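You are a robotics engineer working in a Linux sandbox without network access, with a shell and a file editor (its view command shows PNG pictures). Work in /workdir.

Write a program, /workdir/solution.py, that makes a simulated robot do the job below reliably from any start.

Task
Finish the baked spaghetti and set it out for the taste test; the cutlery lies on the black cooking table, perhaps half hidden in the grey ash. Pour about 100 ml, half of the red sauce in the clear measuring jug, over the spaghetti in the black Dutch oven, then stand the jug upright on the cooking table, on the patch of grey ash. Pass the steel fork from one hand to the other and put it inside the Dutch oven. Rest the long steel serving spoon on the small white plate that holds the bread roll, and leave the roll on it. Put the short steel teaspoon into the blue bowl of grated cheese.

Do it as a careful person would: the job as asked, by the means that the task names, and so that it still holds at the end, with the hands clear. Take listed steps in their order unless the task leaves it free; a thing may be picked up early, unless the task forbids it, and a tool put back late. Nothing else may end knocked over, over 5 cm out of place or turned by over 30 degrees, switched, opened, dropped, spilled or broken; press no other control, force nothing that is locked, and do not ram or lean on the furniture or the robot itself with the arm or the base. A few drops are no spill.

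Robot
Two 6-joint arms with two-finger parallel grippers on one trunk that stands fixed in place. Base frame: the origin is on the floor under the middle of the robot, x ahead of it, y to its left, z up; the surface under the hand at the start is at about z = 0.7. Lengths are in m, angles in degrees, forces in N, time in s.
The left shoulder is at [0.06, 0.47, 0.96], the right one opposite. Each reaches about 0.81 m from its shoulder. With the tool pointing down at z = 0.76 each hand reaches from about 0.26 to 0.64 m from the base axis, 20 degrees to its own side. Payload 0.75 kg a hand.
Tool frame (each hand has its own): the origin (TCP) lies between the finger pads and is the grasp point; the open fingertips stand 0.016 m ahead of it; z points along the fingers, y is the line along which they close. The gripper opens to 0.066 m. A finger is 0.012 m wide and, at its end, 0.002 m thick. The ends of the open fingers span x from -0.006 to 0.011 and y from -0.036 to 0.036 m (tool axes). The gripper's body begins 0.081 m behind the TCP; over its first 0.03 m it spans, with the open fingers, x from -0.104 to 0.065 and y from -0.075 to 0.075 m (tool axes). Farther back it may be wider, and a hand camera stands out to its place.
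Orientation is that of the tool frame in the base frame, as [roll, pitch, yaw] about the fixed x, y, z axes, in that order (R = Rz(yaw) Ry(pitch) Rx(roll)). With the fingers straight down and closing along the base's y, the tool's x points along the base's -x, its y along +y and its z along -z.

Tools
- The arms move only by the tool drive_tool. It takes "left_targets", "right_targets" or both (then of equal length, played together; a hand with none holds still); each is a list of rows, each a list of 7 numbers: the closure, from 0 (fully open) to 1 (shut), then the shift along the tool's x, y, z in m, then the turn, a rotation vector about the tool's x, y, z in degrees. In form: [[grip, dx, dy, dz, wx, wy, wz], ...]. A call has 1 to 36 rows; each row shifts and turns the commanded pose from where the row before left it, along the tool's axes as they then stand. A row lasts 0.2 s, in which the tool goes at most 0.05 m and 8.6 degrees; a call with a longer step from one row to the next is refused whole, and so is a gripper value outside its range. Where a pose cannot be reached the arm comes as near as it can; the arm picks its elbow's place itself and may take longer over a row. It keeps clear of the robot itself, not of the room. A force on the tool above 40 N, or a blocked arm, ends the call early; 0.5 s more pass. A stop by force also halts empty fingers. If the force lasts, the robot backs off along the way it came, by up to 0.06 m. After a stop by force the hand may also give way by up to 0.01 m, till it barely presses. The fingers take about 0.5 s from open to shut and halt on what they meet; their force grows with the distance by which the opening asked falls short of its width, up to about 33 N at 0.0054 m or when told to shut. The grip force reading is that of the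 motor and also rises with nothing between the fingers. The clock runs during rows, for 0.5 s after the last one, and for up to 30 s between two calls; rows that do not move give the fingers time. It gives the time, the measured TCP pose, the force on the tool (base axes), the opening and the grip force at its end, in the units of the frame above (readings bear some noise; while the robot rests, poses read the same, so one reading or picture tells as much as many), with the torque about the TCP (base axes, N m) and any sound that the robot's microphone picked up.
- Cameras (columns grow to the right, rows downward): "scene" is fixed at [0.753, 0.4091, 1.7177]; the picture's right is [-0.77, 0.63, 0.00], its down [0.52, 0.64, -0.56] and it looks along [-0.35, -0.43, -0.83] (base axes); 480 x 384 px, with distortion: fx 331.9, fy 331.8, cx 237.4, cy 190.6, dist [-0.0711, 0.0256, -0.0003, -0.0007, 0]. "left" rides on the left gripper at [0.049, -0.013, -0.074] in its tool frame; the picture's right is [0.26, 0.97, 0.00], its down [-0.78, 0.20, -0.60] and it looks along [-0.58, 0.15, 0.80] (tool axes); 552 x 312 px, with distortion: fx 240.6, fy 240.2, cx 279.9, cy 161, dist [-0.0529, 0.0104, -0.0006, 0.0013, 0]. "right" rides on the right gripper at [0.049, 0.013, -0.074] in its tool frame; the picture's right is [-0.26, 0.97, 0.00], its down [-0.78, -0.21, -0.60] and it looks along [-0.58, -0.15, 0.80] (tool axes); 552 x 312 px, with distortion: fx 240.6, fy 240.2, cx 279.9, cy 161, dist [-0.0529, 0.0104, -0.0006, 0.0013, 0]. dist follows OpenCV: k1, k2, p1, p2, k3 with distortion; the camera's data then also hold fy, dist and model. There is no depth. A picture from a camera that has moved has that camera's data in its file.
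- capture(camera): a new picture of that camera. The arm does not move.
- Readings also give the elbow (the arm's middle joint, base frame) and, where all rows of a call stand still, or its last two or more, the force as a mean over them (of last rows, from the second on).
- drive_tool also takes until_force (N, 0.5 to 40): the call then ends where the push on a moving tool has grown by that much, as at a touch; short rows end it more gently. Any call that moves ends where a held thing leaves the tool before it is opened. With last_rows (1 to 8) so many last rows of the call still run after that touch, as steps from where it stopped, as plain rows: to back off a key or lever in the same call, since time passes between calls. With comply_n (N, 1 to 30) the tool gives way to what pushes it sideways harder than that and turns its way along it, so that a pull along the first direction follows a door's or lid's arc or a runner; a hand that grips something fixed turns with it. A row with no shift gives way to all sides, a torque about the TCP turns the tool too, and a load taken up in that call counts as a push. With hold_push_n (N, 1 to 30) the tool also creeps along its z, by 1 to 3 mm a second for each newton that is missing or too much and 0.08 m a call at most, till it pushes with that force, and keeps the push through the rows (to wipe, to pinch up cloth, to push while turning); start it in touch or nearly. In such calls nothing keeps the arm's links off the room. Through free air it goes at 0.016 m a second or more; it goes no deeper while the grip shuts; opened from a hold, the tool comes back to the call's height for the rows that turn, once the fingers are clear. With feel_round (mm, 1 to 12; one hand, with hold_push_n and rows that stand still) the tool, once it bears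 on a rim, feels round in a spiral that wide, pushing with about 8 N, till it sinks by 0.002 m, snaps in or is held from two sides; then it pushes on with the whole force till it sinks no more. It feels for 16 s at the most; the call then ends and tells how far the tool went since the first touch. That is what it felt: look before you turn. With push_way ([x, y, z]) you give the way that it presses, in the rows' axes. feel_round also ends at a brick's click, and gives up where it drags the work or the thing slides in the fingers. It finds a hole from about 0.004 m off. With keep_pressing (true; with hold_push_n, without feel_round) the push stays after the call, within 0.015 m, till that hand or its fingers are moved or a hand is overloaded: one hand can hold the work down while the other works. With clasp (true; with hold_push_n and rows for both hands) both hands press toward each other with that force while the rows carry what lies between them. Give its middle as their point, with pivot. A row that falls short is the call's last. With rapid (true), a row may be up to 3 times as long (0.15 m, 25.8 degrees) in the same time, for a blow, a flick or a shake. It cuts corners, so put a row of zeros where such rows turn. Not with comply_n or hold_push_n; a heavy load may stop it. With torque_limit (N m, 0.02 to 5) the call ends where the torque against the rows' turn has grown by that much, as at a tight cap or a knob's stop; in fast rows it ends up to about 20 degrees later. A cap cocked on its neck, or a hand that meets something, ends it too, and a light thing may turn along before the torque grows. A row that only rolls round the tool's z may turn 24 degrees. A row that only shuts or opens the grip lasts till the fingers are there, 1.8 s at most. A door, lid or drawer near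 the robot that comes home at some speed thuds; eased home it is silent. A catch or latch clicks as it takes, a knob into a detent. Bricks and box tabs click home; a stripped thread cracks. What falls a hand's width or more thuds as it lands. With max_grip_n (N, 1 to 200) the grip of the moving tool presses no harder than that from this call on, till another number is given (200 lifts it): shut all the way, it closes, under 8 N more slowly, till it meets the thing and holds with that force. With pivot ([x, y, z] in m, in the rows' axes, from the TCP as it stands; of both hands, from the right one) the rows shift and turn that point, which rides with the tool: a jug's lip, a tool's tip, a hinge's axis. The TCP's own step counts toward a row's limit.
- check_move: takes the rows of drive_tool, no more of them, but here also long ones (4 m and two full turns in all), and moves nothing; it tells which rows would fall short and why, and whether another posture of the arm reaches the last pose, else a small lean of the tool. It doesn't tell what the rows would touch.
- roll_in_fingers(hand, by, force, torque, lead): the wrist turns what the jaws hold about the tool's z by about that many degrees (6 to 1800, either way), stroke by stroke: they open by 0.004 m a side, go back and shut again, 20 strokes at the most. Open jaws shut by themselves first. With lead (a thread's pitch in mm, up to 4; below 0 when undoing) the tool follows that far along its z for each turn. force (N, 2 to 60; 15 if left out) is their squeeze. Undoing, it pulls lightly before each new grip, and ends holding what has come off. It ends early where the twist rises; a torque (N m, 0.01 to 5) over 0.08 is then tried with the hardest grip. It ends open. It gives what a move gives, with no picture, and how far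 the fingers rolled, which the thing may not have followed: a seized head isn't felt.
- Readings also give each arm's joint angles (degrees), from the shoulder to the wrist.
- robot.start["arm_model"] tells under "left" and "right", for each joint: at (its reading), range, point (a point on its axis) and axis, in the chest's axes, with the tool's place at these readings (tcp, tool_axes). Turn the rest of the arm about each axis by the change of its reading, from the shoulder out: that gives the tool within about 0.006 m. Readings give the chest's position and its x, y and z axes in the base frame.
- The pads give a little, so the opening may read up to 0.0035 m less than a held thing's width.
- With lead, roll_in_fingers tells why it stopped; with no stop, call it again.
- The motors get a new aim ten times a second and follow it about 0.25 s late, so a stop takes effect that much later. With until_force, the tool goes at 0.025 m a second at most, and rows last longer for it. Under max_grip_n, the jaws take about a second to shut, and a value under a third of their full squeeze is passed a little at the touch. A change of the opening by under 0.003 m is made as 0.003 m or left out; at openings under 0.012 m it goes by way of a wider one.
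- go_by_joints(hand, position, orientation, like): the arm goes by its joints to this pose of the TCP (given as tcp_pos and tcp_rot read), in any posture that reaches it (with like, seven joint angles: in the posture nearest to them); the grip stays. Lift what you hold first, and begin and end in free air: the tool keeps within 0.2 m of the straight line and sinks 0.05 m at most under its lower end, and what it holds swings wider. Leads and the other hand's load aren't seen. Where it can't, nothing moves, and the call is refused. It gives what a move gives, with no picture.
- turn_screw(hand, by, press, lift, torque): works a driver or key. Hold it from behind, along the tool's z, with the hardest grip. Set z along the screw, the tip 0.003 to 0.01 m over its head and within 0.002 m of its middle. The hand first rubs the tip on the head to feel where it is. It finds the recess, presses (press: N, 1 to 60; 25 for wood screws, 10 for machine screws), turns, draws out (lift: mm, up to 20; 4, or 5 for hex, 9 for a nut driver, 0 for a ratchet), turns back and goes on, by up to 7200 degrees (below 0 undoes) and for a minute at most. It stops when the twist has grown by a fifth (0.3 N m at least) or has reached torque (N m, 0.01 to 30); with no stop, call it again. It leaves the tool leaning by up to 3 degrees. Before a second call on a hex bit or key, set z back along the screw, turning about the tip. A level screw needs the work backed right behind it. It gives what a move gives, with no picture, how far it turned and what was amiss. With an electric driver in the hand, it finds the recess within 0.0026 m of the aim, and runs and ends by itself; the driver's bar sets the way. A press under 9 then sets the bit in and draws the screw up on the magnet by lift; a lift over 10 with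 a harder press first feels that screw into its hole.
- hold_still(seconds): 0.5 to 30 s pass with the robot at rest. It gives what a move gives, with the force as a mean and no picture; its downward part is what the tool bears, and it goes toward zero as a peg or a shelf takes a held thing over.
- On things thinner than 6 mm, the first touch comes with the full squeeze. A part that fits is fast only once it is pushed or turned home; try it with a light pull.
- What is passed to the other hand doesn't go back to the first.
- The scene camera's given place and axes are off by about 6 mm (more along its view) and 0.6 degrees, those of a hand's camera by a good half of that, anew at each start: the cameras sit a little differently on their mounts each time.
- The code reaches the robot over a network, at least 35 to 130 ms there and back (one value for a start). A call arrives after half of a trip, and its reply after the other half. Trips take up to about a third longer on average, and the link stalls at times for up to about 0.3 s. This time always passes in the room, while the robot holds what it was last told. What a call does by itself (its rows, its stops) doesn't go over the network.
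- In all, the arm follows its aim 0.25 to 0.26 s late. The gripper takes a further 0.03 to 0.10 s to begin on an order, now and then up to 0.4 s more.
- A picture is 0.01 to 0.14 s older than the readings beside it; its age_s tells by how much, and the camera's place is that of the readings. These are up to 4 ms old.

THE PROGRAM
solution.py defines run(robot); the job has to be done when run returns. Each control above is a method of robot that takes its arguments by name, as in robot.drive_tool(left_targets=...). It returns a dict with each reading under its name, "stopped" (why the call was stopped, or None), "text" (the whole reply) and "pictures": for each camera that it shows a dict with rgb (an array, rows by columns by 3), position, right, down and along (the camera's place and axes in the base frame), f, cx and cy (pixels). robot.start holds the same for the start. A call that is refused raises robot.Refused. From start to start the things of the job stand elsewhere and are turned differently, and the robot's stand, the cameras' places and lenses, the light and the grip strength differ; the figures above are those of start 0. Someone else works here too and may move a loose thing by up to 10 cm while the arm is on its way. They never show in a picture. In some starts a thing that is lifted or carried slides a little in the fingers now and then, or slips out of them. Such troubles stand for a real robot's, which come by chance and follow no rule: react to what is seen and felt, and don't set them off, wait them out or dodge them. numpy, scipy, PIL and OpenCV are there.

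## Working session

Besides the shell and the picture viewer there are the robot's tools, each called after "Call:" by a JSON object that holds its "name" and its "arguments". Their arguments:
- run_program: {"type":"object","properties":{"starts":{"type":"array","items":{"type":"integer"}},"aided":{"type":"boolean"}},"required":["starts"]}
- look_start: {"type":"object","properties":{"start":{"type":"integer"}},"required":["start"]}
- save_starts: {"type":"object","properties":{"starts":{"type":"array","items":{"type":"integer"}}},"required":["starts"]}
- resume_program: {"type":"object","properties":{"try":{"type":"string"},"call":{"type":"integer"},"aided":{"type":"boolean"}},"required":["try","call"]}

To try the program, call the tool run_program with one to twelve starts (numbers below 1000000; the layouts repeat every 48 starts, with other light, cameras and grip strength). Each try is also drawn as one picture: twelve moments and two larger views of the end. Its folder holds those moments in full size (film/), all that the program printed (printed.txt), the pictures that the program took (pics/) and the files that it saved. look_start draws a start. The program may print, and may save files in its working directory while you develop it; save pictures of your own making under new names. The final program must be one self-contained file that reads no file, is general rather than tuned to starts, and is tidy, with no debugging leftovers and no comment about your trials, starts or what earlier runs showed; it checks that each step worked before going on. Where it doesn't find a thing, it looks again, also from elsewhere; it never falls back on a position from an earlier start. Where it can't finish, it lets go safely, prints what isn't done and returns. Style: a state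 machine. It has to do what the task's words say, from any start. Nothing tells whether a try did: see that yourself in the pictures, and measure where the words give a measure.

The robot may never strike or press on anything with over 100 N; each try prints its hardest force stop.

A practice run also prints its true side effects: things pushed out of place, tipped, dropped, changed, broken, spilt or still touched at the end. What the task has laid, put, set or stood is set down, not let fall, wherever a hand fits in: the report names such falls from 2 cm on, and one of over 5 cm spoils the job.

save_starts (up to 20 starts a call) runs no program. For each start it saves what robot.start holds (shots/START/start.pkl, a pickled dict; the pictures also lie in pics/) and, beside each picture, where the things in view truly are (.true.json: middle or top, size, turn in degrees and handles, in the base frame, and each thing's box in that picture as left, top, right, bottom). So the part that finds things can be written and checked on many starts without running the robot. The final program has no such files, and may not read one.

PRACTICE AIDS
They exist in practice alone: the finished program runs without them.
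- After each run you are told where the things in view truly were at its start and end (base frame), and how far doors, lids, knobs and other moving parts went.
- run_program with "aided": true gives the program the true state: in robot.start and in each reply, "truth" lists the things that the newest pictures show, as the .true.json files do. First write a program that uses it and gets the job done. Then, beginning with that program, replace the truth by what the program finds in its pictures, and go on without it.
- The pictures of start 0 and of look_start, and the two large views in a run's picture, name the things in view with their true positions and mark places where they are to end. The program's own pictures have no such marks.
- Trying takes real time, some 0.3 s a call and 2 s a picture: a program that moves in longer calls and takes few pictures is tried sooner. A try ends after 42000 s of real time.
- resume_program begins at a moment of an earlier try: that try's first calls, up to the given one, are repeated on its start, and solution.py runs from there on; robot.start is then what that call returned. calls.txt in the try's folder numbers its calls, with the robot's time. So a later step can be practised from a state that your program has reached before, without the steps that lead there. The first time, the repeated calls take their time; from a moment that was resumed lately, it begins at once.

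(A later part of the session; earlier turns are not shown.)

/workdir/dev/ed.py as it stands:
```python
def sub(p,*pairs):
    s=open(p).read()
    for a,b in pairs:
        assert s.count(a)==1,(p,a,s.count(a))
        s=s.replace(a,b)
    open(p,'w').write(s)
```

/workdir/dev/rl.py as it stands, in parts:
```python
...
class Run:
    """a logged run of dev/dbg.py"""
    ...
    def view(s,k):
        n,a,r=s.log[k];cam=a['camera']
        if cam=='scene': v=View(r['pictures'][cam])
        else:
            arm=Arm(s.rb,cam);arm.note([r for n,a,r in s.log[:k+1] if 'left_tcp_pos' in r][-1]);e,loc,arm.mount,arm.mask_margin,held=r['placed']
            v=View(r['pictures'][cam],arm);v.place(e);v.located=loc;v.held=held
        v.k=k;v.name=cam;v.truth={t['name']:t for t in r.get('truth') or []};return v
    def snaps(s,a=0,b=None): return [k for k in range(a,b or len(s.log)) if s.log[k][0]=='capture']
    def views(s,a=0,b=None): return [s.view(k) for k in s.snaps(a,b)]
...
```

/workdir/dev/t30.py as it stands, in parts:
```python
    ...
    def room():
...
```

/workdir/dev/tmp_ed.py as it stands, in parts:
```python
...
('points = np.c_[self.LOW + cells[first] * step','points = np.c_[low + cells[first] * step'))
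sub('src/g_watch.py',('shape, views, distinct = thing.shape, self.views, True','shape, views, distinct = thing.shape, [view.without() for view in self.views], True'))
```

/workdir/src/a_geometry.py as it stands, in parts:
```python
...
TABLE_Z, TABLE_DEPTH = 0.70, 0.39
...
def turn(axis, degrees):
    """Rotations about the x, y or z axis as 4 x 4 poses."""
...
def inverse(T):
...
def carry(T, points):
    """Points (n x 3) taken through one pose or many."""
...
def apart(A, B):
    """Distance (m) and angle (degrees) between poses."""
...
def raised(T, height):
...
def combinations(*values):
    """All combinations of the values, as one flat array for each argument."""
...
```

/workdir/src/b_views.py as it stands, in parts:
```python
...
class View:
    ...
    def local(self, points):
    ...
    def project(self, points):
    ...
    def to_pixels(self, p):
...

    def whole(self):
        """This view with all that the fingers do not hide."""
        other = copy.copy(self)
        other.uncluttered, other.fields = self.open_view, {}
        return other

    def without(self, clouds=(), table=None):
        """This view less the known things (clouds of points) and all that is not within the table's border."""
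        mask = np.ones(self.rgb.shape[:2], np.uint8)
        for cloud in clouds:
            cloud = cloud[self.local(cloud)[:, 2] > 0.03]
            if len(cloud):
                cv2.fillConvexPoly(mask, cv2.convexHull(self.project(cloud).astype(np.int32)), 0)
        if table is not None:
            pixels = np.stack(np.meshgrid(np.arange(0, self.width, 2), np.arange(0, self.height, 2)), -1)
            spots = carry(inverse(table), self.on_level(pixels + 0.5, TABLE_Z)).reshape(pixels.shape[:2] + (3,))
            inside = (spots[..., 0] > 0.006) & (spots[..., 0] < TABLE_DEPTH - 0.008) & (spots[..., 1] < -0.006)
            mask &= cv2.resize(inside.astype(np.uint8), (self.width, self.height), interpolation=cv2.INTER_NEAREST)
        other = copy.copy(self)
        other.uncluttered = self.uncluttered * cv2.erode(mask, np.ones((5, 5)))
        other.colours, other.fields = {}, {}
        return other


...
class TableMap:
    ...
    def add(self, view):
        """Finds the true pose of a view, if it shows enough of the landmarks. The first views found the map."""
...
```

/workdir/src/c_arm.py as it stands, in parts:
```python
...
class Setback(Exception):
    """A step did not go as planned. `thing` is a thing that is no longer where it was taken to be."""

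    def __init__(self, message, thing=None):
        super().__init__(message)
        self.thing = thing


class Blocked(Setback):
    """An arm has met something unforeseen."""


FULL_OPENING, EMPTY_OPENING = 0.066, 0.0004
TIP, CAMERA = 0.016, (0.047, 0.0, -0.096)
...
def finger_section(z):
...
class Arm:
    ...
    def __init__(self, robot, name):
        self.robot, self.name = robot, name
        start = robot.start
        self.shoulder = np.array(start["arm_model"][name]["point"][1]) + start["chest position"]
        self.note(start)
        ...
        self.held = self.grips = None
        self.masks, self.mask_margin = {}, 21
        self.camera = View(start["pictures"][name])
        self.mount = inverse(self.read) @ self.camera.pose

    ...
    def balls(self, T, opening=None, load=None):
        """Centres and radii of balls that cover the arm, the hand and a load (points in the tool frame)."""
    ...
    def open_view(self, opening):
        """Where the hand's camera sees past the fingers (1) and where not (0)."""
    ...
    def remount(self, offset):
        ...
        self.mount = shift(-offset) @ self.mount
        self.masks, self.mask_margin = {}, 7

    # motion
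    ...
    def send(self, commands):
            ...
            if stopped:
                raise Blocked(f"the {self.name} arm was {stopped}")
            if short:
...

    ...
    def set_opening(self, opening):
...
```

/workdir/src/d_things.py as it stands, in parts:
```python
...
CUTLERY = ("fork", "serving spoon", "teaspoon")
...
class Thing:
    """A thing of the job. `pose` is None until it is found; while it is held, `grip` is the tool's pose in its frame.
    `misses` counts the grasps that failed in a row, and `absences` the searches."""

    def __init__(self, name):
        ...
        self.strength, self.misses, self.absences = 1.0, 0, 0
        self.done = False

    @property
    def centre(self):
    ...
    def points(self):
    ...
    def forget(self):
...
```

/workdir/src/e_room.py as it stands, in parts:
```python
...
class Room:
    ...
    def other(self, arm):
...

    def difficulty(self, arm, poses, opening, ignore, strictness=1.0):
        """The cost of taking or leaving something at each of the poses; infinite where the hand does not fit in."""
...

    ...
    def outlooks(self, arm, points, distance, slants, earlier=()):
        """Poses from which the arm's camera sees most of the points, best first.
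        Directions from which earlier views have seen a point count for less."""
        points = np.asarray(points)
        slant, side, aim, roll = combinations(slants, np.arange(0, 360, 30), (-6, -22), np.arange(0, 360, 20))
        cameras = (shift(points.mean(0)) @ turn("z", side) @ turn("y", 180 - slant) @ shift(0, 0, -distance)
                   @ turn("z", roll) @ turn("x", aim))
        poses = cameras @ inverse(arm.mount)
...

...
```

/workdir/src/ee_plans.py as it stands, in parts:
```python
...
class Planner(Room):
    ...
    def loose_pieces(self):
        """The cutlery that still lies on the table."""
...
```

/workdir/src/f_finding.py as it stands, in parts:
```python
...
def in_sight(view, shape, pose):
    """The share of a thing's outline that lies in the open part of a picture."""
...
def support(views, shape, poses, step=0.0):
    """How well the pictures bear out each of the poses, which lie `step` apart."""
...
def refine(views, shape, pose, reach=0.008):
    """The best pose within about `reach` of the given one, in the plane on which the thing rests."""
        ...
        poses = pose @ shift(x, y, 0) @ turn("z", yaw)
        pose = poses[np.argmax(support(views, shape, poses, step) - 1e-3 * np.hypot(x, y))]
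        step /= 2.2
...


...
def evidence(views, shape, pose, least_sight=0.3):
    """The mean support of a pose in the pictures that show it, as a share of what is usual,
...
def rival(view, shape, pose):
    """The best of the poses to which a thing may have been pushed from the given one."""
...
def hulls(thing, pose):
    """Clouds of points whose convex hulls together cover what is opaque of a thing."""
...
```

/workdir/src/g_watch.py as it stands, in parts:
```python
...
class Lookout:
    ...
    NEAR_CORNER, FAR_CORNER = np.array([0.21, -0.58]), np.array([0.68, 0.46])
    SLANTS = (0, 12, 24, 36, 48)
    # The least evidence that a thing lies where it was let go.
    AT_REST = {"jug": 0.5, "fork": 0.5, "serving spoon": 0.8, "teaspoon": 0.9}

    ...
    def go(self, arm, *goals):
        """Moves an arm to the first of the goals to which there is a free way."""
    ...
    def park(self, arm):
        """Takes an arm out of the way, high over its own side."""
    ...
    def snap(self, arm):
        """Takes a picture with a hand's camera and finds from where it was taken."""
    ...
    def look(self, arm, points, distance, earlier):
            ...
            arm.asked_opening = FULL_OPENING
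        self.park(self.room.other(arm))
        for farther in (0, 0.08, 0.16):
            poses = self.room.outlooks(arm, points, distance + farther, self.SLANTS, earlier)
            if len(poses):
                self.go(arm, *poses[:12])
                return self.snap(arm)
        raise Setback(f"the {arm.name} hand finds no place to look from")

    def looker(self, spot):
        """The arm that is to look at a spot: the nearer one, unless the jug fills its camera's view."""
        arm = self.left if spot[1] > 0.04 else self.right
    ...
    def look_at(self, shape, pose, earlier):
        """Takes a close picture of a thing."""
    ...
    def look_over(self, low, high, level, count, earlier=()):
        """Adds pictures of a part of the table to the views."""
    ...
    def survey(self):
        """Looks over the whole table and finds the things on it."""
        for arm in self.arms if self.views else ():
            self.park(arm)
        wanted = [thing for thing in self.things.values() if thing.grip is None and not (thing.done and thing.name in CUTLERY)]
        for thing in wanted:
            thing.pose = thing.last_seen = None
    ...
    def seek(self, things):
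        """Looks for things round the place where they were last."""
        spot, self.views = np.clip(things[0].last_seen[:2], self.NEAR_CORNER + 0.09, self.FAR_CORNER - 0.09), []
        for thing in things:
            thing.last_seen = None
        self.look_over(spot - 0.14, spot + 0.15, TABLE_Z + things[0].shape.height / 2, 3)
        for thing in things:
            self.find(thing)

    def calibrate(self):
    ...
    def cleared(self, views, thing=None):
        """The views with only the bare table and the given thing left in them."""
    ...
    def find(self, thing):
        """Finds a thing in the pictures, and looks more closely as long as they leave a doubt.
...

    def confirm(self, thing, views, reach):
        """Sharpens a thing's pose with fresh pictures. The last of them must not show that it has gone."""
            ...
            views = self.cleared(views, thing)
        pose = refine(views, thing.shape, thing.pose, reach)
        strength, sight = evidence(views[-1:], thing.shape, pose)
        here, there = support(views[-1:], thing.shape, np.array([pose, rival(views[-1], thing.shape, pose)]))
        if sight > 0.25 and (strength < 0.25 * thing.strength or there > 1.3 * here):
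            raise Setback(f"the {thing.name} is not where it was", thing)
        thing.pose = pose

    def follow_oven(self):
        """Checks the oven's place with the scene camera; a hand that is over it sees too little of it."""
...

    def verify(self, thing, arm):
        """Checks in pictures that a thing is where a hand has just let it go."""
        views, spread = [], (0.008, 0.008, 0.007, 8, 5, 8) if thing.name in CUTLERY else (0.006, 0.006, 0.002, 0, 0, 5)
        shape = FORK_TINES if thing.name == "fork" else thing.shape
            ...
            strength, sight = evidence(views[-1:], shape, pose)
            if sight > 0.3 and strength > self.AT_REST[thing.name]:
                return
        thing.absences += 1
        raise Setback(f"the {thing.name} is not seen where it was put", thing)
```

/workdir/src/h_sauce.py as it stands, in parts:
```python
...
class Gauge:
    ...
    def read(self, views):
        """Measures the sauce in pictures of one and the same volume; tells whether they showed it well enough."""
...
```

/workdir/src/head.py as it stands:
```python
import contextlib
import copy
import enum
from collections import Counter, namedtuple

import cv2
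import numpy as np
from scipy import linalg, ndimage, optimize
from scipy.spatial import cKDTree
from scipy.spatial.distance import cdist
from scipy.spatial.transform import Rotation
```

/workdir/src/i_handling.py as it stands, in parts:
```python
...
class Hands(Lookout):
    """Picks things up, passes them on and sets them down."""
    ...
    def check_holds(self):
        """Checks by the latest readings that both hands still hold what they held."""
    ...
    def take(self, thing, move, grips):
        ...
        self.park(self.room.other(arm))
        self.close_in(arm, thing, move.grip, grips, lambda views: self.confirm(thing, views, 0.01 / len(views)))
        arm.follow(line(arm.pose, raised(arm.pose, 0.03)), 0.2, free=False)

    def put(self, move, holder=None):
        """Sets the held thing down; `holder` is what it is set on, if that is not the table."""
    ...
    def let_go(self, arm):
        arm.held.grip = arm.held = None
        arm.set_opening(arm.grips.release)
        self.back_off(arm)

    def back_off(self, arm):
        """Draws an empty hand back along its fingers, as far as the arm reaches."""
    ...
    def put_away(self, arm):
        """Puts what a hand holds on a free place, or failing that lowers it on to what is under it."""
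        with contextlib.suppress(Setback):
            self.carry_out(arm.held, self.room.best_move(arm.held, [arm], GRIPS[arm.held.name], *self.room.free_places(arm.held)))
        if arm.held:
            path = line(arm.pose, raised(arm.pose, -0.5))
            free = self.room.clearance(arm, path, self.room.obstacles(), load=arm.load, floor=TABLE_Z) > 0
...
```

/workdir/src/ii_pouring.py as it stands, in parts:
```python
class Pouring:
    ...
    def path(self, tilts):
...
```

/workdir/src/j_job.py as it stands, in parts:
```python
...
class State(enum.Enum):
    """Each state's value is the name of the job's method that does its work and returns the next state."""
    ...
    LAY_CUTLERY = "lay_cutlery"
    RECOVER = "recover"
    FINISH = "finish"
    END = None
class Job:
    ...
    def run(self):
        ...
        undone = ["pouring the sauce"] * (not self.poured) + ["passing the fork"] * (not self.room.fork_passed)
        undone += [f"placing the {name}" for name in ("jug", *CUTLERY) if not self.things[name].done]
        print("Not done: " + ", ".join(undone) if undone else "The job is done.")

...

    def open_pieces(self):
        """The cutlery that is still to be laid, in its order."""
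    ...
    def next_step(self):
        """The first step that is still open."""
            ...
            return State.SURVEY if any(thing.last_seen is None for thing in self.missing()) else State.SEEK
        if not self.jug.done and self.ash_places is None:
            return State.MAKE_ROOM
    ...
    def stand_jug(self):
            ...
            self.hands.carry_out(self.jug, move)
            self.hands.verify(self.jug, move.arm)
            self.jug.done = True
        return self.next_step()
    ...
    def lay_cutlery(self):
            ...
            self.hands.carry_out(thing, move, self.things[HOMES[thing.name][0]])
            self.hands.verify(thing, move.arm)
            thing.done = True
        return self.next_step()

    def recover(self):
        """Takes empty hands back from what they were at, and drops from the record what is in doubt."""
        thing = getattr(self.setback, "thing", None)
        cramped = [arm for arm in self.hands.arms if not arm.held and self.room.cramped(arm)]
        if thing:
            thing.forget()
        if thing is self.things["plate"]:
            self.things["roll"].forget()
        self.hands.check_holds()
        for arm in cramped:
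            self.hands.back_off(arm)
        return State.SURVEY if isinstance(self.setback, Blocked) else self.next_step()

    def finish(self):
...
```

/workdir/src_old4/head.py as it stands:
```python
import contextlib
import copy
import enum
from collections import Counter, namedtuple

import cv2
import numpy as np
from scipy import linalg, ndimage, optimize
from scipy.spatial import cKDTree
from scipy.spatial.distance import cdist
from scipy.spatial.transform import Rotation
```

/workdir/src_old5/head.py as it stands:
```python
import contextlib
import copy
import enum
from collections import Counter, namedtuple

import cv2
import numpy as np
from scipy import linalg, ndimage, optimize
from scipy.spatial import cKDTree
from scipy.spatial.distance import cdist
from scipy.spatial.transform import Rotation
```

```bash
cd /workdir && cp -r src src_old6 && export OMP_NUM_THREADS=1 OPENBLAS_NUM_THREADS=1 && cat dev/lib.py && time python3 dev/t60.py $(cd runs; ls -d 022_*) 2>&1 | cut -c1-200
```

```text
import sys,pickle,json,time,glob,os; sys.path.insert(0,'/workdir/dev')
for f in ['/workdir/src/head.py']+sorted(glob.glob('/workdir/src/[a-y]*_*.py')): exec(compile(open(f).read(),f,'exec'))
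from mont import mont
np.set_printoptions(precision=1,suppress=True,linewidth=220)
class FakeRobot:
    def __init__(s,start): s.start=start
def load_log(run):
    run=(glob.glob(f'/workdir/runs/{run}')+glob.glob(f'/workdir/runs/{run}*'))[0]
    return pickle.load(open(f'{run}/log.pkl','rb'))
def load_views(run,locate=True):
    log=load_log(run);rb=FakeRobot(log[0][2])
    arms={n:Arm(rb,n) for n in('left','right')};V=[];M=TableMap(list(arms.values()))
    for k,(n,a,r) in enumerate(log):
        if 'left_tcp_pos' in r:
            for x in arms.values():x.note(r)
        for c,p in r.get('pictures',{}).items():
            if k==0 and c!='scene': continue
            v=View(p,arms.get(c));v.name=c;v.k=k;v.truth=r.get('truth')
            if locate and v.arm: M.add(v)
            V.append(v)
    return log,arms,V,M
def truth(log):
    T={}
    for n,a,r in log[::-1]:
        for t in r.get('truth') or []: T[t['name']]=t
    return T
def draw(im,v,P,col,k=1,closed=False,n=8):
    P=np.asarray(P,float)
    if closed:P=np.vstack([P,P[:1]])
    Q=np.vstack([np.linspace(a,b,n) for a,b in zip(P[:-1],P[1:])])
    Q=Q[v.local(Q)[:,2]>0.02]
    if len(Q)>1: cv2.polylines(im,[np.round(((v.project(Q)+0.5)*k-0.5)*16).astype(np.int32)],False,col,1,cv2.LINE_AA,4)
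def dots(im,v,P,col,k=1):
    P=np.asarray(P,float).reshape(-1,3);P=P[v.local(P)[:,2]>0.02]
    for u in (v.project(P)+.5)*k-.5:
        if 0<=u[0]<im.shape[1]-1 and 0<=u[1]<im.shape[0]-1: im[int(round(u[1])),int(round(u[0]))]=col
def bgr(v,k=1): return cv2.resize(v.rgb[...,::-1],None,fx=k,fy=k,interpolation=cv2.INTER_CUBIC)
def crop(im,v,P,k,size):
    u=((v.project(np.array([P]))[0]+.5)*k).astype(int);h=size//2
    p=cv2.copyMakeBorder(im,size,size,size,size,0);u=np.clip(u,-h,[im.shape[1]+h,im.shape[0]+h])+size
    return p[u[1]-h:u[1]+h,u[0]-h:u[0]+h].copy()
def cached(n):
    D=pickle.load(open(f'/workdir/dev/c_{n}.pkl','rb'));rb=FakeRobot(D['start']);arms={k:Arm(rb,k) for k in('left','right')};V=[]
    for k in arms: arms[k].error_weights=D['w'][k]
    for p,name,read,opening,err,loc in D['views']:
        a=arms.get(name)
        if a: a.read=read;a.opening=opening
        v=View(p,a);v.name=name;v.place(err);v.located=loc;V.append(v)
    return V,D['truth'],arms
SETS=[0,3,8,12,13,15,17,18,19,23,28,31,33,39,45,47]
1 jug r 3 1 e0.80 sight0.62 ratio1.01 @15 e2 0.89 moved4 err [-11.   7.]
11 jug r 3 1 e0.72 sight0.62 ratio1.22 @8 e2 0.88 moved2 err [ 4. -4.]
14 serving spoon l 2 1 e0.15 sight0.48 ratio3.23 @75 e2 0.56 moved2 err [-71. -30.]
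14 oven r 1 0 e0.20 sight0.28 ratio6.93 @33 e2 1.09 moved15 err [ -9. -12.]
14 oven r 1 0 e0.16 sight0.22 ratio7.61 @63 e2 1.15 moved15 err [-19. -40.]
29 jug l 3 1 e0.87 sight0.40 ratio1.16 @35 e2 0.62 moved2 err [-3.  3.]
3 teaspoon l 2 1 e0.17 sight0.83 ratio4.65 @89 e2 1.64 moved6 err [-49.  73.]
41 bowl l 1 0 e0.51 sight0.28 ratio1.72 @112 e2 0.24 moved7 err [ 6. -4.]
5 jug l 4 1 e0.85 sight0.41 ratio1.16 @34 e2 0.61 moved1 err [-5. -0.]
7 fork l 1 1 e1.55 sight0.51 ratio1.49 @64 e2 0.67 moved10 err [  45. -110.]
7 fork l 4 0 e1.29 sight0.63 ratio1.01 @21 e2 0.68 moved1 err [ 67. -98.]
('bowl', '', 1) 7 e min 0.55 med 1.09 sight 0.35-0.57 ratio [0.85, 0.87, 0.89] moved [2. 3. 4.]
('fork', '', 1) 12 e min 1.19 med 1.54 sight 0.55-0.95 ratio [0.89, 0.9, 0.9] moved [ 3.  4. 12.]
('fork', '', 2) 12 e min 0.97 med 1.43 sight 0.56-0.82 ratio [0.94, 0.98, 1.02] moved [1. 2. 3.]
('fork', '', 3) 7 e min 0.82 med 1.29 sight 0.54-0.80 ratio [0.97, 1.05, 1.15] moved [1. 2. 2.]
('jug', 'l', 1) 15 e min 0.77 med 1.47 sight 0.34-0.82 ratio [0.95, 0.98, 1.2] moved [ 4.  5. 11.]
('jug', 'l', 2) 14 e min 0.94 med 1.28 sight 0.32-0.82 ratio [0.94, 0.98, 1.01] moved [ 1.  1. 10.]
('jug', 'l', 3) 20 e min 0.84 med 1.13 sight 0.29-0.76 ratio [0.96, 0.98, 0.99] moved [1. 1. 2.]
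('jug', 'r', 1) 14 e min 0.68 med 0.85 sight 0.60-0.92 ratio [0.76, 0.76, 0.93] moved [2. 2. 2.]
('jug', 'r', 2) 14 e min 0.57 med 0.79 sight 0.54-0.73 ratio [0.93, 0.98, 1.07] moved [1. 2. 2.]
('jug', 'r', 3) 10 e min 0.64 med 0.90 sight 0.60-0.64 ratio [0.93, 0.97, 1.25] moved [0. 0. 1.]
('oven', '', 1) 8 e min 0.24 med 1.11 sight 0.16-0.27 ratio [1.04, 1.81, 4.96] moved [ 8. 15. 15.]
('plate', '', 1) 8 e min 0.57 med 0.94 sight 0.38-0.59 ratio [0.79, 0.82, 0.92] moved [1. 1. 5.]
('serving spoon', '', 1) 15 e min 0.82 med 1.24 sight 0.43-0.80 ratio [0.94, 0.95, 0.99] moved [3. 4. 7.]
('serving spoon', '', 2) 15 e min 0.71 med 1.19 sight 0.41-0.80 ratio [0.93, 0.97, 1.03] moved [1. 1. 4.]
('serving spoon', '', 3) 14 e min 0.59 med 1.14 sight 0.32-0.81 ratio [1.0, 1.09, 1.17] moved [1. 1. 3.]
('teaspoon', '', 1) 15 e min 0.71 med 1.66 sight 0.63-0.90 ratio [0.91, 0.95, 0.99] moved [3. 3. 3.]
('teaspoon', '', 2) 13 e min 0.68 med 1.50 sight 0.70-0.89 ratio [0.88, 0.93, 0.98] moved [2. 5. 6.]
('teaspoon', '', 3) 11 e min 1.16 med 1.35 sight 0.74-0.89 ratio [0.94, 0.96, 1.02] moved [1. 2. 5.]
real	0m27.470s
user	0m26.030s
sys	0m0.557s
```

```bash
cd /workdir && export OMP_NUM_THREADS=1 OPENBLAS_NUM_THREADS=1 && grep -h "arm was\|fell short\|cannot reach\|no free way" runs/0{16,17,18,19,20,21,22}_*/printed.txt | cut -c1-150 | sort | uniq -c; cat > dev/t61.py <<'EOF'
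from rl import *
for run in sys.argv[1:]:
    R=Run(run);o=[];tag=''
    for k,(n,a,r) in enumerate(R.log):
        if n=='mark':
            if r['tag'][0]=='>': tag=r['tag'][1:]
            continue
        if n!='drive_tool': continue
        h='left' if 'left_targets' in a else 'right';o.append((np.linalg.norm(r[h+'_force']),k,h[0],tag))
    o.sort(reverse=True);print(run[9:],' '.join(f'{f:.0f}:{k}{h}{t[:6]}' for f,k,h,t in o[:4]),'med %.0f'%np.median([x[0] for x in o]))
EOF
python3 dev/t61.py $(cd runs; ls -d 022_* 019_*); time python3 dev/t58.py $(cd runs; ls -d 022_*)
```

```text
      3 GIVE_UP: the left arm has no free way
     15 LAY_SPOON: the left arm has no free way
      9 PASS_FORK: the left arm has no free way
      1 PASS_FORK: the left arm was held up (stopped in row 12 (left hand): the held thing left the tool; the commanded pose is now the measured one)
      2 PASS_FORK: the right arm was held up (out of reach)
      1 POUR: the right arm was held up (stopped in row 10 (right hand): the held thing left the tool; the commanded pose is now the measured one)
      8 RECOVER: the right arm has no free way
      1 STAND_JUG: the left arm was held up (stopped in row 7 (left hand): the held thing left the tool; the commanded pose is now the measured one)
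0 34:171ltake 33:179lglance 31:9lsurvey 29:175lglance med 12
12 31:66rpour 30:359rsurvey 29:24rsurvey 27:370lsurvey med 11
18 35:24rsurvey 27:283lsurvey 26:287lsurvey 26:196lput med 13
23 31:24rsurvey 31:95rglance 30:197rpass_f 29:227rlet_go med 14
3 31:9lsurvey 29:552lglance 29:24rsurvey 29:88rsurvey med 11
36 32:54lglance 31:60lglance 30:52lglance 29:48ltake med 10
1 32:22rsurvey 31:198lput 30:124rseek 29:337llet_go med 11
10 31:69rfollow 30:9lsurvey 30:79rput 29:22rsurvey med 12
11 34:89rseek 34:22rsurvey 25:7lsurvey 24:168lput med 11
13 33:22rsurvey 32:98rtake 30:7lsurvey 29:284llet_go med 10
14 32:22rsurvey 29:30rsurvey 28:48lseek 28:158lconfir med 12
29 34:23rsurvey 30:10lsurvey 27:266lconfir 26:136rseek med 10
3 31:7lsurvey 29:22rsurvey 28:287lseek 28:11lsurvey med 13
41 33:449rsurvey 32:392rsurvey 32:398rsurvey 31:390rsurvey med 13
5 31:165lput 29:7lsurvey 27:13lsurvey 26:139rseek med 11
7 36:181lput 30:22rsurvey 28:7lsurvey 27:85lsurvey med 12
8 35:28rsurvey 32:22rsurvey 32:7lsurvey 28:99rfollow med 13
9 31:272rseek 30:251rput 29:89lconfir 29:256rconfir med 13
1 ov0.95 pl0.91 ro0.80 bo1.09 ju1.05 se1.00 fo0.88 te0.91?
10 ov0.88 pl0.71 ro0.74 bo0.41 ju0.76 se0.92 fo0.60 te0.76
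11 ov1.03 pl0.86 ro0.80 bo0.98 ju0.95? se0.87 fo0.99 te0.70
13 ov0.79[20,0] pl1.00 ro0.87 bo1.24 ju0.85 se0.78? fo1.29 te1.09
14 ov0.88[13,0] pl0.98 ro0.93 bo0.88 ju1.05? se0.75 fo1.04 te1.04
29 ov0.77[13,0] pl1.04 ro0.92 bo0.87 ju0.98? se1.10 fo0.88 te0.77
3 ov1.04[24,0] pl0.90 ro0.73 bo1.09 ju1.02? se1.20 fo0.70 te1.18
41 ov0.92[21,0] pl0.87 ro0.89 bo0.92[13,0] ju0.84 se0.85 fo1.01 te0.78
5 ov0.80 pl0.94 ro0.84 bo1.07 ju1.08? se1.13 fo1.07 te0.96
7 ov0.90[17,0] pl0.96 ro0.91[13,0] bo0.94 ju0.92 se1.17 fo0.56? te0.91
8 ov1.05 pl0.80 ro0.72 bo0.83 ju0.97 se0.76 fo1.20 te1.39
9 ov0.72 pl0.87 ro0.73 bo0.78 ju0.92 se1.12 fo1.57 te1.01grep: runs/020_*/printed.txt: No such file or directory

real	2m19.084s
user	2m17.794s
sys	0m6.693s
```

```bash
cd /workdir && grep -n "open_view" src/*.py dev/t30.py dev/rl.py dev/t5[5-9].py dev/t60.py | cut -c1-170; cat dev/t30.py
```

```text
src/b_views.py:28:        self.open_view = arm.open_view(arm.opening) if arm else np.ones(self.rgb.shape[:2], np.float32)
src/b_views.py:29:        self.uncluttered = self.open_view
src/b_views.py:93:        other.uncluttered, other.fields = self.open_view, {}
src/c_arm.py:170:    def open_view(self, opening):
src/e_room.py:130:        gain = pick(arm.open_view(arm.opening), arm.camera.to_pixels(carry(inverse(cameras), points)))
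src/e_room.py:134:            gain *= 1 - view.sample(view.open_view, points) * (0.3 + 0.6 * alike)
src/f_finding.py:21:    return view.sample(view.open_view, carry(pose, shape.outline)).mean()
src/f_finding.py:97:    sight = sum(view.sample(view.open_view, carry(poses, shape.outline[::8])).mean(-1) for view in views)
src/f_finding.py:129:                sight = sight + steep * pick(view.open_view, pixels)
src/h_sauce.py:73:        clear = pick(view.open_view, pixels) > 0.99
from lib import *
import json
def world(n):
    st=pickle.load(open(f'shots/{n}/start.pkl','rb'));T={}
    for f in sorted(glob.glob(f'shots/{n}/pics/*.true.json')):
        j=json.load(open(f));j=j if isinstance(j,list) else next(v for v in j.values() if isinstance(v,list))
        for t in j: T.setdefault(t['name'],t)
    rb=FakeRobot(st);arms=[Arm(rb,k) for k in('left','right')]
    for a in arms: a.read=shift(.28,a.shoulder[1],1.12)@turn('y',180)
    P=Planner(arms)
    if 'cooking table coal spot' in T: sp=np.array(T['cooking table coal spot']['top'])
    else: sp=np.array(T['bread plate']['centre'])+[-.08,.18,0]
    P.table.pose=lying(sp[0]-.2,sp[1]+.23,0)
    NM={'oven':'dutch oven','plate':'bread plate','roll':'bread plate','bowl':'parmesan bowl'}
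    for k in P.things:
        t=T.get(NM.get(k,k))
        if k=='jug':
            j=T['measuring jug'];c=np.array(j['centre']);h=unit((np.array(j['handles'][0])-c)*[1,1,0]);ax=c-.015*h;P.things[k].pose=lying(ax[0],ax[1],bearing(h))
        elif t: P.things[k].pose=lying(t['centre'][0],t['centre'][1],t['yaw'] if k in CUTLERY else 0)
        elif k=='plate' or k=='roll': P.things[k].pose=lying(sp[0]+.08,sp[1]-.18,0)
        else: print(n,'no',k);P.things[k].done=True
    g=level_grid(sp[:2]-.15,sp[:2]+.15,.015,.7).reshape(-1,3);d=np.linalg.norm(g[:,:2]-sp[:2]-[-.01,.02],axis=1);cov=np.clip(.5+(.105-d)/.09,0,1)
    g,cov=g[cov>.5],cov[cov>.5];P.ash=(g,(1-cov)/.035+(np.linalg.norm(g-cov@g/cov.sum(),axis=1)/.04)**2);P.spot=sp;return P,g,cov
def plan(n):
    t0=time.time();P,spots,cov=world(n);L,R=P.arms;J=P.things['jug'];s=f'{n:2d}'
    def stop(th,takers,tag):
        nonlocal s
        goals,costs=P.stopovers(th,takers);m=P.best_move(th,P.arms,GRIPS[th.name],goals,costs)
        if m is None: s+=f' {tag}:NONE';return False
        s+=f' {tag}:{m.arm.name[0]}{m.cost:.0f}';th.pose=m.goal;th.grip=None;m.arm.held=None;return True
    def room():
        nonlocal s
        for it in range(5):
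            places,aside=P.ash_plan(P.ash)
            if not aside: s+=f' [{places[1].min():.0f}]';return places
            th,m=aside;s+=f' as-{th.name[:3]}:{m.arm.name[0]}{m.cost:.0f}';th.pose=m.goal
        s+=' LOOP';return places
    places=room()
    G=P.pouring_grips();m=P.best_pick(J,{R:G})
    if m is None: stop(J,{R:G},'prejug');m=P.best_pick(J,{R:G})
    if m is None: return s+' NOPOUR'
    s+=f" pour{m.cost:.0f}";J.grip=m.grip;R.held=J;R.grips=G;t1=time.time()
    if not stop(J,{L:GRIPS['jug']},'mid'): return s
    m=P.best_move(J,[L],GRIPS['jug'],*places,P.loose_pieces())
    if m is None: s+=' REPLAN';places=room();m=P.best_move(J,[L],GRIPS['jug'],*places,P.loose_pieces())
    if m is None: return s+' NOASH'
    J.pose=m.goal;s+=f" ash{m.cost:.0f} d{np.linalg.norm((J.centre-P.spot)[:2])*1e3:.0f}"
    F=P.things['fork']
    if not F.done:
        m=P.best_pick(F,P.takers(F))
        if m is None: return s+' NOFORK'
        F.grip=m.grip;L.held=F;h=P.handover();s+=f' fork{m.cost:.0f}'+(f'h{h.cost:.0f}' if h else ' NOHAND');L.held=None;F.grip=None;F.pose=None
    for k in ('serving spoon','teaspoon'):
        th=P.things[k]
        if th.done: continue
        m=P.best_move(th,P.arms,GRIPS[k],*P.homes(th))
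        if m is None: stop(th,P.takers(th),'via');m=P.best_move(th,P.arms,GRIPS[k],*P.homes(th))
        if m is None: s+=f' NO {k}';continue
        s+=f' {k[:3]}:{m.arm.name[0]}{m.cost:.0f}';th.pose=m.goal
    return s+f' {t1-t0:.0f}+{time.time()-t1:.0f}s'
if __name__=='__main__':
    for n in map(int,sys.argv[1:]): print(plan(n),flush=True)
```

```bash
cd /workdir && export OMP_NUM_THREADS=1 OPENBLAS_NUM_THREADS=1 && cat > /tmp/e1.py <<'EOF'
import sys; sys.path.insert(0,'/workdir/dev')
from ed import sub
sub('src/b_views.py',
("arm.open_view(arm.opening) if arm","arm.open_view() if arm"),
('''    def whole(self):
        """This view with all that the fingers do not hide."""
''','''    def past(self, clouds):
        """Where the camera sees past the convex hulls of clouds of points, which are given in its own frame."""
        mask = np.ones(self.rgb.shape[:2], np.uint8)
        for cloud in clouds:
            cloud = cloud[cloud[:, 2] > 0.015]
            if len(cloud):
                cv2.fillConvexPoly(mask, cv2.convexHull(self.to_pixels(cloud).astype(np.int32)), 0)
        return mask

    def whole(self):
        """This view with all that the camera's own hand does not hide."""
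'''),
('''        mask = np.ones(self.rgb.shape[:2], np.uint8)
        for cloud in clouds:
            cloud = cloud[self.local(cloud)[:, 2] > 0.03]
            if len(cloud):
                cv2.fillConvexPoly(mask, cv2.convexHull(self.project(cloud).astype(np.int32)), 0)
        if table''','''        mask = self.past(map(self.local, clouds))
        if table'''))
sub('src/c_arm.py',
('''    def open_view(self, opening):
        """Where the hand's camera sees past the fingers (1) and where not (0)."""
        key = round(opening / 0.002)
        if key not in self.masks:
            mask = np.ones(self.camera.rgb.shape[:2], np.uint8)
            for side in (-1, 1):
                slices = []
                for z in np.linspace(TIP, -0.064, 17):
                    low, high, inner, outer = finger_section(z)
                    corners = [[x, side * (opening / 2 + y), z] for x in (low, high) for y in (inner, outer)]
                    slices.append(self.camera.to_pixels(carry(inverse(self.mount), corners)))
                for pair in zip(slices, slices[1:]):
                    cv2.fillConvexPoly(mask, cv2.convexHull(np.vstack(pair).astype(np.int32)), 0)
            self.masks[key] = cv2.erode(mask, np.ones((self.mask_margin,) * 2)).astype(np.float32)
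        return self.masks[key]
''','''    def open_view(self):
        """Where the hand's camera sees past the fingers and the cutlery in them (1) and where not (0)."""
        clouds = hulls(self.held, inverse(self.held.grip)) if self.held and self.held.name in CUTLERY else []
        sections = [(z, *finger_section(z)) for z in np.linspace(TIP, -0.064, 17)]
        for side in (-1, 1):
            slices = [[[x, side * (self.opening / 2 + y), z] for x in (low, high) for y in (inner, outer)]
                      for z, low, high, inner, outer in sections]
            clouds += [near + far for near, far in zip(slices, slices[1:])]
        mask = self.camera.past(carry(inverse(self.mount), cloud) for cloud in clouds)
        return cv2.erode(mask, np.ones((self.mask_margin,) * 2)).astype(np.float32)
'''),
("        self.masks, self.mask_margin = {}, 21\n","        self.mask_margin = 21\n"),
("        self.masks, self.mask_margin = {}, 7\n","        self.mask_margin = 7\n"),
('''class Blocked(Setback):
    """An arm has met something unforeseen."""


''',''),
('''    """A step did not go as planned. `thing` is a thing that is no longer where it was taken to be."""

    def __init__(self, message, thing=None):
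        super().__init__(message)
        self.thing = thing
''','''    """A step did not go as planned. `thing` is a thing that is no longer where it was taken to be,
    and `blocked` an arm that has met something unforeseen."""

    def __init__(self, message, thing=None, blocked=None):
        super().__init__(message)
        self.thing, self.blocked = thing, blocked
'''),
('raise Blocked(f"the {self.name} arm was {stopped}")','raise Setback(f"the {self.name} arm was {stopped}", blocked=self)'))
sub('src/e_room.py',
('''        slant, side, aim, roll = combinations(slants, np.arange(0, 360, 30), (-6, -22), np.arange(0, 360, 20))
''','''        slant, side, roll, (aim, aside) = combinations(slants, np.arange(0, 360, 30), np.arange(0, 360, 20), (-6, -22))
'''),
)
sub('src/e_room.py',
('''        slant, side, roll, (aim, aside) = combinations(slants, np.arange(0, 360, 30), np.arange(0, 360, 20), (-6, -22))
''','''        aims = turn("y", [-28, 28]) @ turn("x", -14) if arm.held else turn("x", [-6, -22])
        slant, side, aim, roll = combinations(slants, np.arange(0, 360, 30), (0, 1), np.arange(0, 360, 20))
'''),
('@ turn("z", roll) @ turn("x", aim))','@ turn("z", roll) @ aims[aim])'),
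("arm.open_view(arm.opening)","arm.open_view()"),
('''        Directions from which earlier views have seen a point count for less."""''',
 '''        Directions from which earlier views have seen a point count for less; a full hand looks past what it holds."""'''),
('''    def difficulty(self''','''    def beside(self, arm):
        """The things, still to be dealt with, that an arm or its load is close to."""
        centres, radii = arm.balls(arm.pose, load=arm.load)
        return [thing for thing in self.things.values()
                if thing.standing and not thing.done and (cdist(thing.points(), centres) - radii).min() < 0.015]

    def difficulty(self'''))
sub('src/f_finding.py',
("- 1e-3 * np.hypot(x, y))]","- 1e-3 * np.hypot(x, y) - 1e-6 * np.abs(yaw))]"))
sub('src/g_watch.py',
('''        """Looks over the whole table and finds the things on it."""
''','''        """Looks over the whole table, and finds the missing things and the loose cutlery on it."""
'''),
('''        wanted = [thing for thing in self.things.values() if thing.grip is None and not (thing.done and thing.name in CUTLERY)]
''','''        wanted = [thing for thing in self.things.values() if thing.pose is None or thing in self.room.loose_pieces()]
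'''),
('''        """Looks for things round the place where they were last."""
        spot, self.views = np.clip(things[0].last_seen[:2], self.NEAR_CORNER + 0.09, self.FAR_CORNER - 0.09), []
        for thing in things:
            thing.last_seen = None
        self.look_over(spot - 0.14, spot + 0.15, TABLE_Z + things[0].shape.height / 2, 3)
        for thing in things:
            self.find(thing)
''','''        """Looks for things round the places where they were last."""
        self.views, middle = [], np.inf
        for thing in things:
            spot, thing.last_seen = np.clip(thing.last_seen[:2], self.NEAR_CORNER + 0.09, self.FAR_CORNER - 0.09), None
            if np.linalg.norm(spot - middle) > 0.06:
                middle = spot
                self.look_over(spot - 0.14, spot + 0.15, TABLE_Z + thing.shape.height / 2, 3)
            self.find(thing)
'''),
('''        pose = refine(views, thing.shape, thing.pose, reach)
        strength, sight = evidence(views[-1:], thing.shape, pose)
        here, there = support(views[-1:], thing.shape, np.array([pose, rival(views[-1], thing.shape, pose)]))
        if sight > 0.25 and (strength < 0.25 * thing.strength or there > 1.3 * here):
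            raise Setback(f"the {thing.name} is not where it was", thing)
        thing.pose = pose
''','''        shape, last = thing.shape, views[-1:]
        pose = refine(last, shape, thing.pose, 0.01)
        here, sight = evidence(last, shape, pose)
        there, _ = evidence(last, shape, rival(*last, shape, pose), max(sight, 0.3))
        if sight > self.LEAST_SIGHT and (here < 0.25 * thing.strength or there > max((1.1 + 0.2 * len(views)) * here, 0.45)):
            raise Setback(f"the {thing.name} is not where it was", thing)
        thing.pose = refine(views, shape, thing.pose, 0.01 / len(views))
'''),
("def confirm(self, thing, views, reach):","def confirm(self, thing, views):"),
("    SLANTS = (0, 12, 24, 36, 48)\n","    SLANTS = (0, 12, 24, 36, 48)\n    LEAST_SIGHT = 0.25\n"))
sub('src/i_handling.py',
("self.confirm(thing, views, 0.01 / len(views))","self.confirm(thing, views)"),
('''        self.park(self.room.other(arm))
        self.go(arm, raised(goal @ thing.grip, self.APPROACH))
        view = self.snap(arm)
        if holder:
            if holder.name == "oven":
                self.follow_oven()
            rest = inverse(holder.pose) @ goal
            self.confirm(holder, [view], 0.008)
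            goal = holder.pose @ rest
''','''        view = self.hover(arm, goal)
        if holder is self.things["oven"]:
            self.follow_oven()
        elif holder:
            rest = inverse(holder.pose) @ goal
            if in_sight(view, holder.shape, holder.pose) <= self.LEAST_SIGHT:
                view = self.look_at(holder.shape, holder.pose, [view])
                self.hover(arm, goal)
            self.confirm(holder, [view])
            goal = holder.pose @ rest
'''),
('''    def put(self, move''','''    def hover(self, arm, pose):
        """Brings the held thing over a pose and takes a picture there."""
        self.park(self.room.other(arm))
        self.go(arm, raised(pose @ arm.held.grip, self.APPROACH))
        return self.snap(arm)

    def put(self, move'''))
sub('src/j_job.py',
('''        thing = getattr(self.setback, "thing", None)
        cramped = [arm for arm in self.hands.arms if not arm.held and self.room.cramped(arm)]
        if thing:
            thing.forget()
        if thing is self.things["plate"]:
            self.things["roll"].forget()
        self.hands.check_holds()
        for arm in cramped:
            self.hands.back_off(arm)
        return State.SURVEY if isinstance(self.setback, Blocked) else self.next_step()
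''','''        thing, blocked = getattr(self.setback, "thing", None), getattr(self.setback, "blocked", None)
        doubted = {thing} if thing else set(self.room.beside(blocked) if blocked else ())
        if self.things["plate"] in doubted:
            doubted.add(self.things["roll"])
        cramped = [arm for arm in self.hands.arms if not arm.held and self.room.cramped(arm)]
        for thing in doubted:
            thing.forget()
        self.hands.check_holds()
        for arm in cramped:
            self.hands.back_off(arm)
        return self.next_step()
'''))
EOF
python3 /tmp/e1.py && dev/build.sh && grep -n "Blocked" src/*.py
```

```text
2258 solution.py
```

```bash
cd /workdir && export OMP_NUM_THREADS=1 OPENBLAS_NUM_THREADS=1 && cat > /tmp/e2.py <<'EOF'
import sys; sys.path.insert(0,'/workdir/dev')
from ed import sub
sub('src/d_things.py',
('''    `misses` counts the grasps that failed in a row, and `absences` the searches."""''',
 '''    `misses` counts the grasps that failed in a row, and `absences` the searches.
    It is `done` once it has been put at its place, and `checked` once it has been seen there."""'''),
("        self.done = False\n","        self.done = self.checked = False\n"))
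sub('src/g_watch.py',
('''    def verify(self, thing, arm):
        """Checks in pictures that a thing is where a hand has just let it go."""
''','''    def verify(self, thing):
        """Checks in pictures that a thing is where a hand has just let it go."""
        arm = min(self.arms, key=lambda arm: apart(arm.pose, thing.pose)[0])
'''),
('''            if sight > 0.3 and strength > self.AT_REST[thing.name]:
                return
''','''            if sight > 0.3 and strength > self.AT_REST[thing.name]:
                thing.checked = True
                return
'''))
sub('src/i_handling.py',
('''        arm.set_opening(arm.grips.release)
        self.back_off(arm)
''','''        with contextlib.suppress(Setback):
            arm.set_opening(arm.grips.release)
            self.back_off(arm)
'''))
sub('src/j_job.py',
('''    RECOVER = "recover"
''','''    CHECK = "check"
    RECOVER = "recover"
'''),
("if not self.things[name].done]\n        print","if not self.things[name].checked]\n        print"),
('''    def open_pieces(self):''','''    def unchecked(self):
        return [thing for thing in self.things.values() if thing.done and not thing.checked]

    def open_pieces(self):'''),
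('''        if not self.jug.done and self.ash_places is None:''','''        if self.unchecked():
            return State.CHECK
        if not self.jug.done and self.ash_places is None:'''),
('''            self.hands.verify(self.jug, move.arm)
''',''),
('''            self.hands.verify(thing, move.arm)
''',''),
('''    def recover(self):''','''    def check(self):
        self.hands.verify(self.unchecked()[0])
        return self.next_step()

    def recover(self):'''))
EOF
python3 /tmp/e2.py && dev/build.sh && python3 - <<'EOF'
import re
s=open('/workdir/dev/rl.py').read()
s=s.replace("""arm.mask_margin,held=r['placed']
""","""arm.mask_margin,held=r['placed']
            if held: arm.held=Thing(held[0]);arm.held.grip=held[1]
""")
open('/workdir/dev/rl.py','w').write(s)
EOF
cat > dev/t62.py <<'EOF'
from rl import *
res={}
for run in sys.argv[1:]:
    R=Run(run);H=Hands(R.rb);k0=0
    for i,(k,t) in enumerate(R.marks):
        if t in('>take','>put'): ks=[]
        if t!='>confirm': continue
        a=R.log[k][2];k2,t2=R.marks[i+1];b=R.log[k2][2];failed=t2!='<confirm'
        if failed: b=R.log[R.marks[i+2][0]][2]
        name=[q for q in a['things'] if a['things'][q][0] is not None and (b['things'][q][0] is None or not np.array_equal(a['things'][q][0],b['things'][q][0]))]
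        ks.append([q for q in R.snaps(0,k) if R.log[q][1]['camera']!='scene'][-1])
        if not name or name[0]=='oven': continue
        name=name[0];H.room=R.room(k);H.things=H.room.things;th=H.things[name];th.strength=a['strength'][name];V=[R.view(q) for q in ks[-3:]];sh=th.shape
        W=H.cleared(V,th) if name in CUTLERY else V;last=W[-1:];pose=refine(last,sh,th.pose,.01);here,sight=evidence(last,sh,pose);there,_=evidence(last,sh,rival(*last,sh,pose),max(sight,.3))
        try: H.confirm(th,V);al=False
        except Setback: al=True
        if al or failed: print(run[9:],name,len(V),'was',failed,'now',al,f'here {here:.2f} sight {sight:.2f} there {there:.2f}')
        else: res.setdefault((name,V[0].name[0] if name=='jug' else '',len(V)),[]).append((here/th.strength,sight,there/here))
for k,r in sorted(res.items()):
    r=np.array(r);print(k,len(r),'e min %.2f'%r[:,0].min(),'sight',np.sort(r[:,1])[:3].round(2).tolist(),'ratio',np.sort(r[:,2])[-2:].round(2).tolist())
EOF
python3 dev/t62.py $(cd runs; ls -d 022_* 021_start{10,18,26,2,4,6} ) 2>&1 | cut -c1-150
```

```text
2270 solution.py
Traceback (most recent call last):
  File "/workdir/dev/t62.py", line 4, in <module>
    R=Run(run);H=Hands(R.rb);k0=0
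  File "/workdir/dev/rl.py", line 5, in __init__
    s.log=load_log(run);s.rb=FakeRobot(s.log[0][2]);s.marks=[(k,r['tag']) for k,(n,a,r) in enumerate(s.log) if n=='mark']
          ~~~~~~~~^^^^^
  File "/workdir/dev/lib.py", line 9, in load_log
    return pickle.load(open(f'{run}/log.pkl','rb'))
                       ~~~~^^^^^^^^^^^^^^^^^^^^^^^
FileNotFoundError: [Errno 2] No such file or directory: '/workdir/runs/021_start10/log.pkl'
```

```bash
cd /workdir && export OMP_NUM_THREADS=1 OPENBLAS_NUM_THREADS=1 && ls runs/021_*/log.pkl; python3 dev/t62.py $(cd runs; ls -d 022_*/log.pkl 021_*/log.pkl | cut -d/ -f1) 2>&1 | cut -c1-150
```

```text
runs/021_start18/log.pkl
runs/021_start2/log.pkl
runs/021_start26/log.pkl
runs/021_start4/log.pkl
runs/021_start6/log.pkl
1 jug 3 was True now False here 0.80 sight 0.62 there 0.81
11 jug 3 was True now False here 0.89 sight 0.57 there 0.77
14 serving spoon 2 was True now False here 0.18 sight 0.38 there 0.42
29 jug 3 was True now False here 0.61 sight 0.57 there 0.62
3 teaspoon 2 was True now True here 0.16 sight 0.89 there 0.69
41 bowl 1 was True now False here 0.39 sight 0.11 there 0.48
5 jug 3 was True now False here 0.61 sight 0.57 there 0.61
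7 fork 1 was True now False here 0.87 sight 0.51 there 0.67
7 fork 3 was True now False here 0.73 sight 0.75 there 0.65
('bowl', '', 1) 9 e min 0.65 sight [0.15, 0.24, 0.31] ratio [0.86, 0.92]
('fork', '', 1) 17 e min 1.19 sight [0.48, 0.54, 0.55] ratio [0.88, 0.89]
('fork', '', 2) 17 e min 1.11 sight [0.48, 0.54, 0.55] ratio [0.91, 0.93]
('fork', '', 3) 7 e min 0.92 sight [0.55, 0.57, 0.75] ratio [0.92, 0.93]
('jug', 'l', 1) 20 e min 1.03 sight [0.37, 0.37, 0.38] ratio [0.94, 0.95]
('jug', 'l', 2) 19 e min 0.90 sight [0.31, 0.31, 0.33] ratio [0.86, 0.92]
('jug', 'l', 3) 20 e min 0.56 sight [0.29, 0.3, 0.32] ratio [1.25, 1.37]
('jug', 'r', 1) 19 e min 0.67 sight [0.6, 0.82, 0.85] ratio [0.76, 0.92]
('jug', 'r', 2) 19 e min 0.42 sight [0.54, 0.61, 0.69] ratio [1.0, 1.03]
('jug', 'r', 3) 10 e min 0.83 sight [0.55, 0.57, 0.58] ratio [1.01, 1.05]
('plate', '', 1) 13 e min 1.01 sight [0.18, 0.23, 0.24] ratio [0.93, 0.97]
('serving spoon', '', 1) 21 e min 0.82 sight [0.43, 0.44, 0.46] ratio [0.96, 0.99]
('serving spoon', '', 2) 21 e min 0.71 sight [0.41, 0.43, 0.44] ratio [1.02, 1.04]
('serving spoon', '', 3) 14 e min 0.66 sight [0.33, 0.34, 0.41] ratio [0.92, 1.0]
('teaspoon', '', 1) 25 e min 0.71 sight [0.63, 0.67, 0.67] ratio [0.96, 1.01]
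('teaspoon', '', 2) 23 e min 0.69 sight [0.68, 0.7, 0.71] ratio [0.89, 0.91]
('teaspoon', '', 3) 11 e min 1.20 sight [0.73, 0.74, 0.76] ratio [0.88, 0.95]
```

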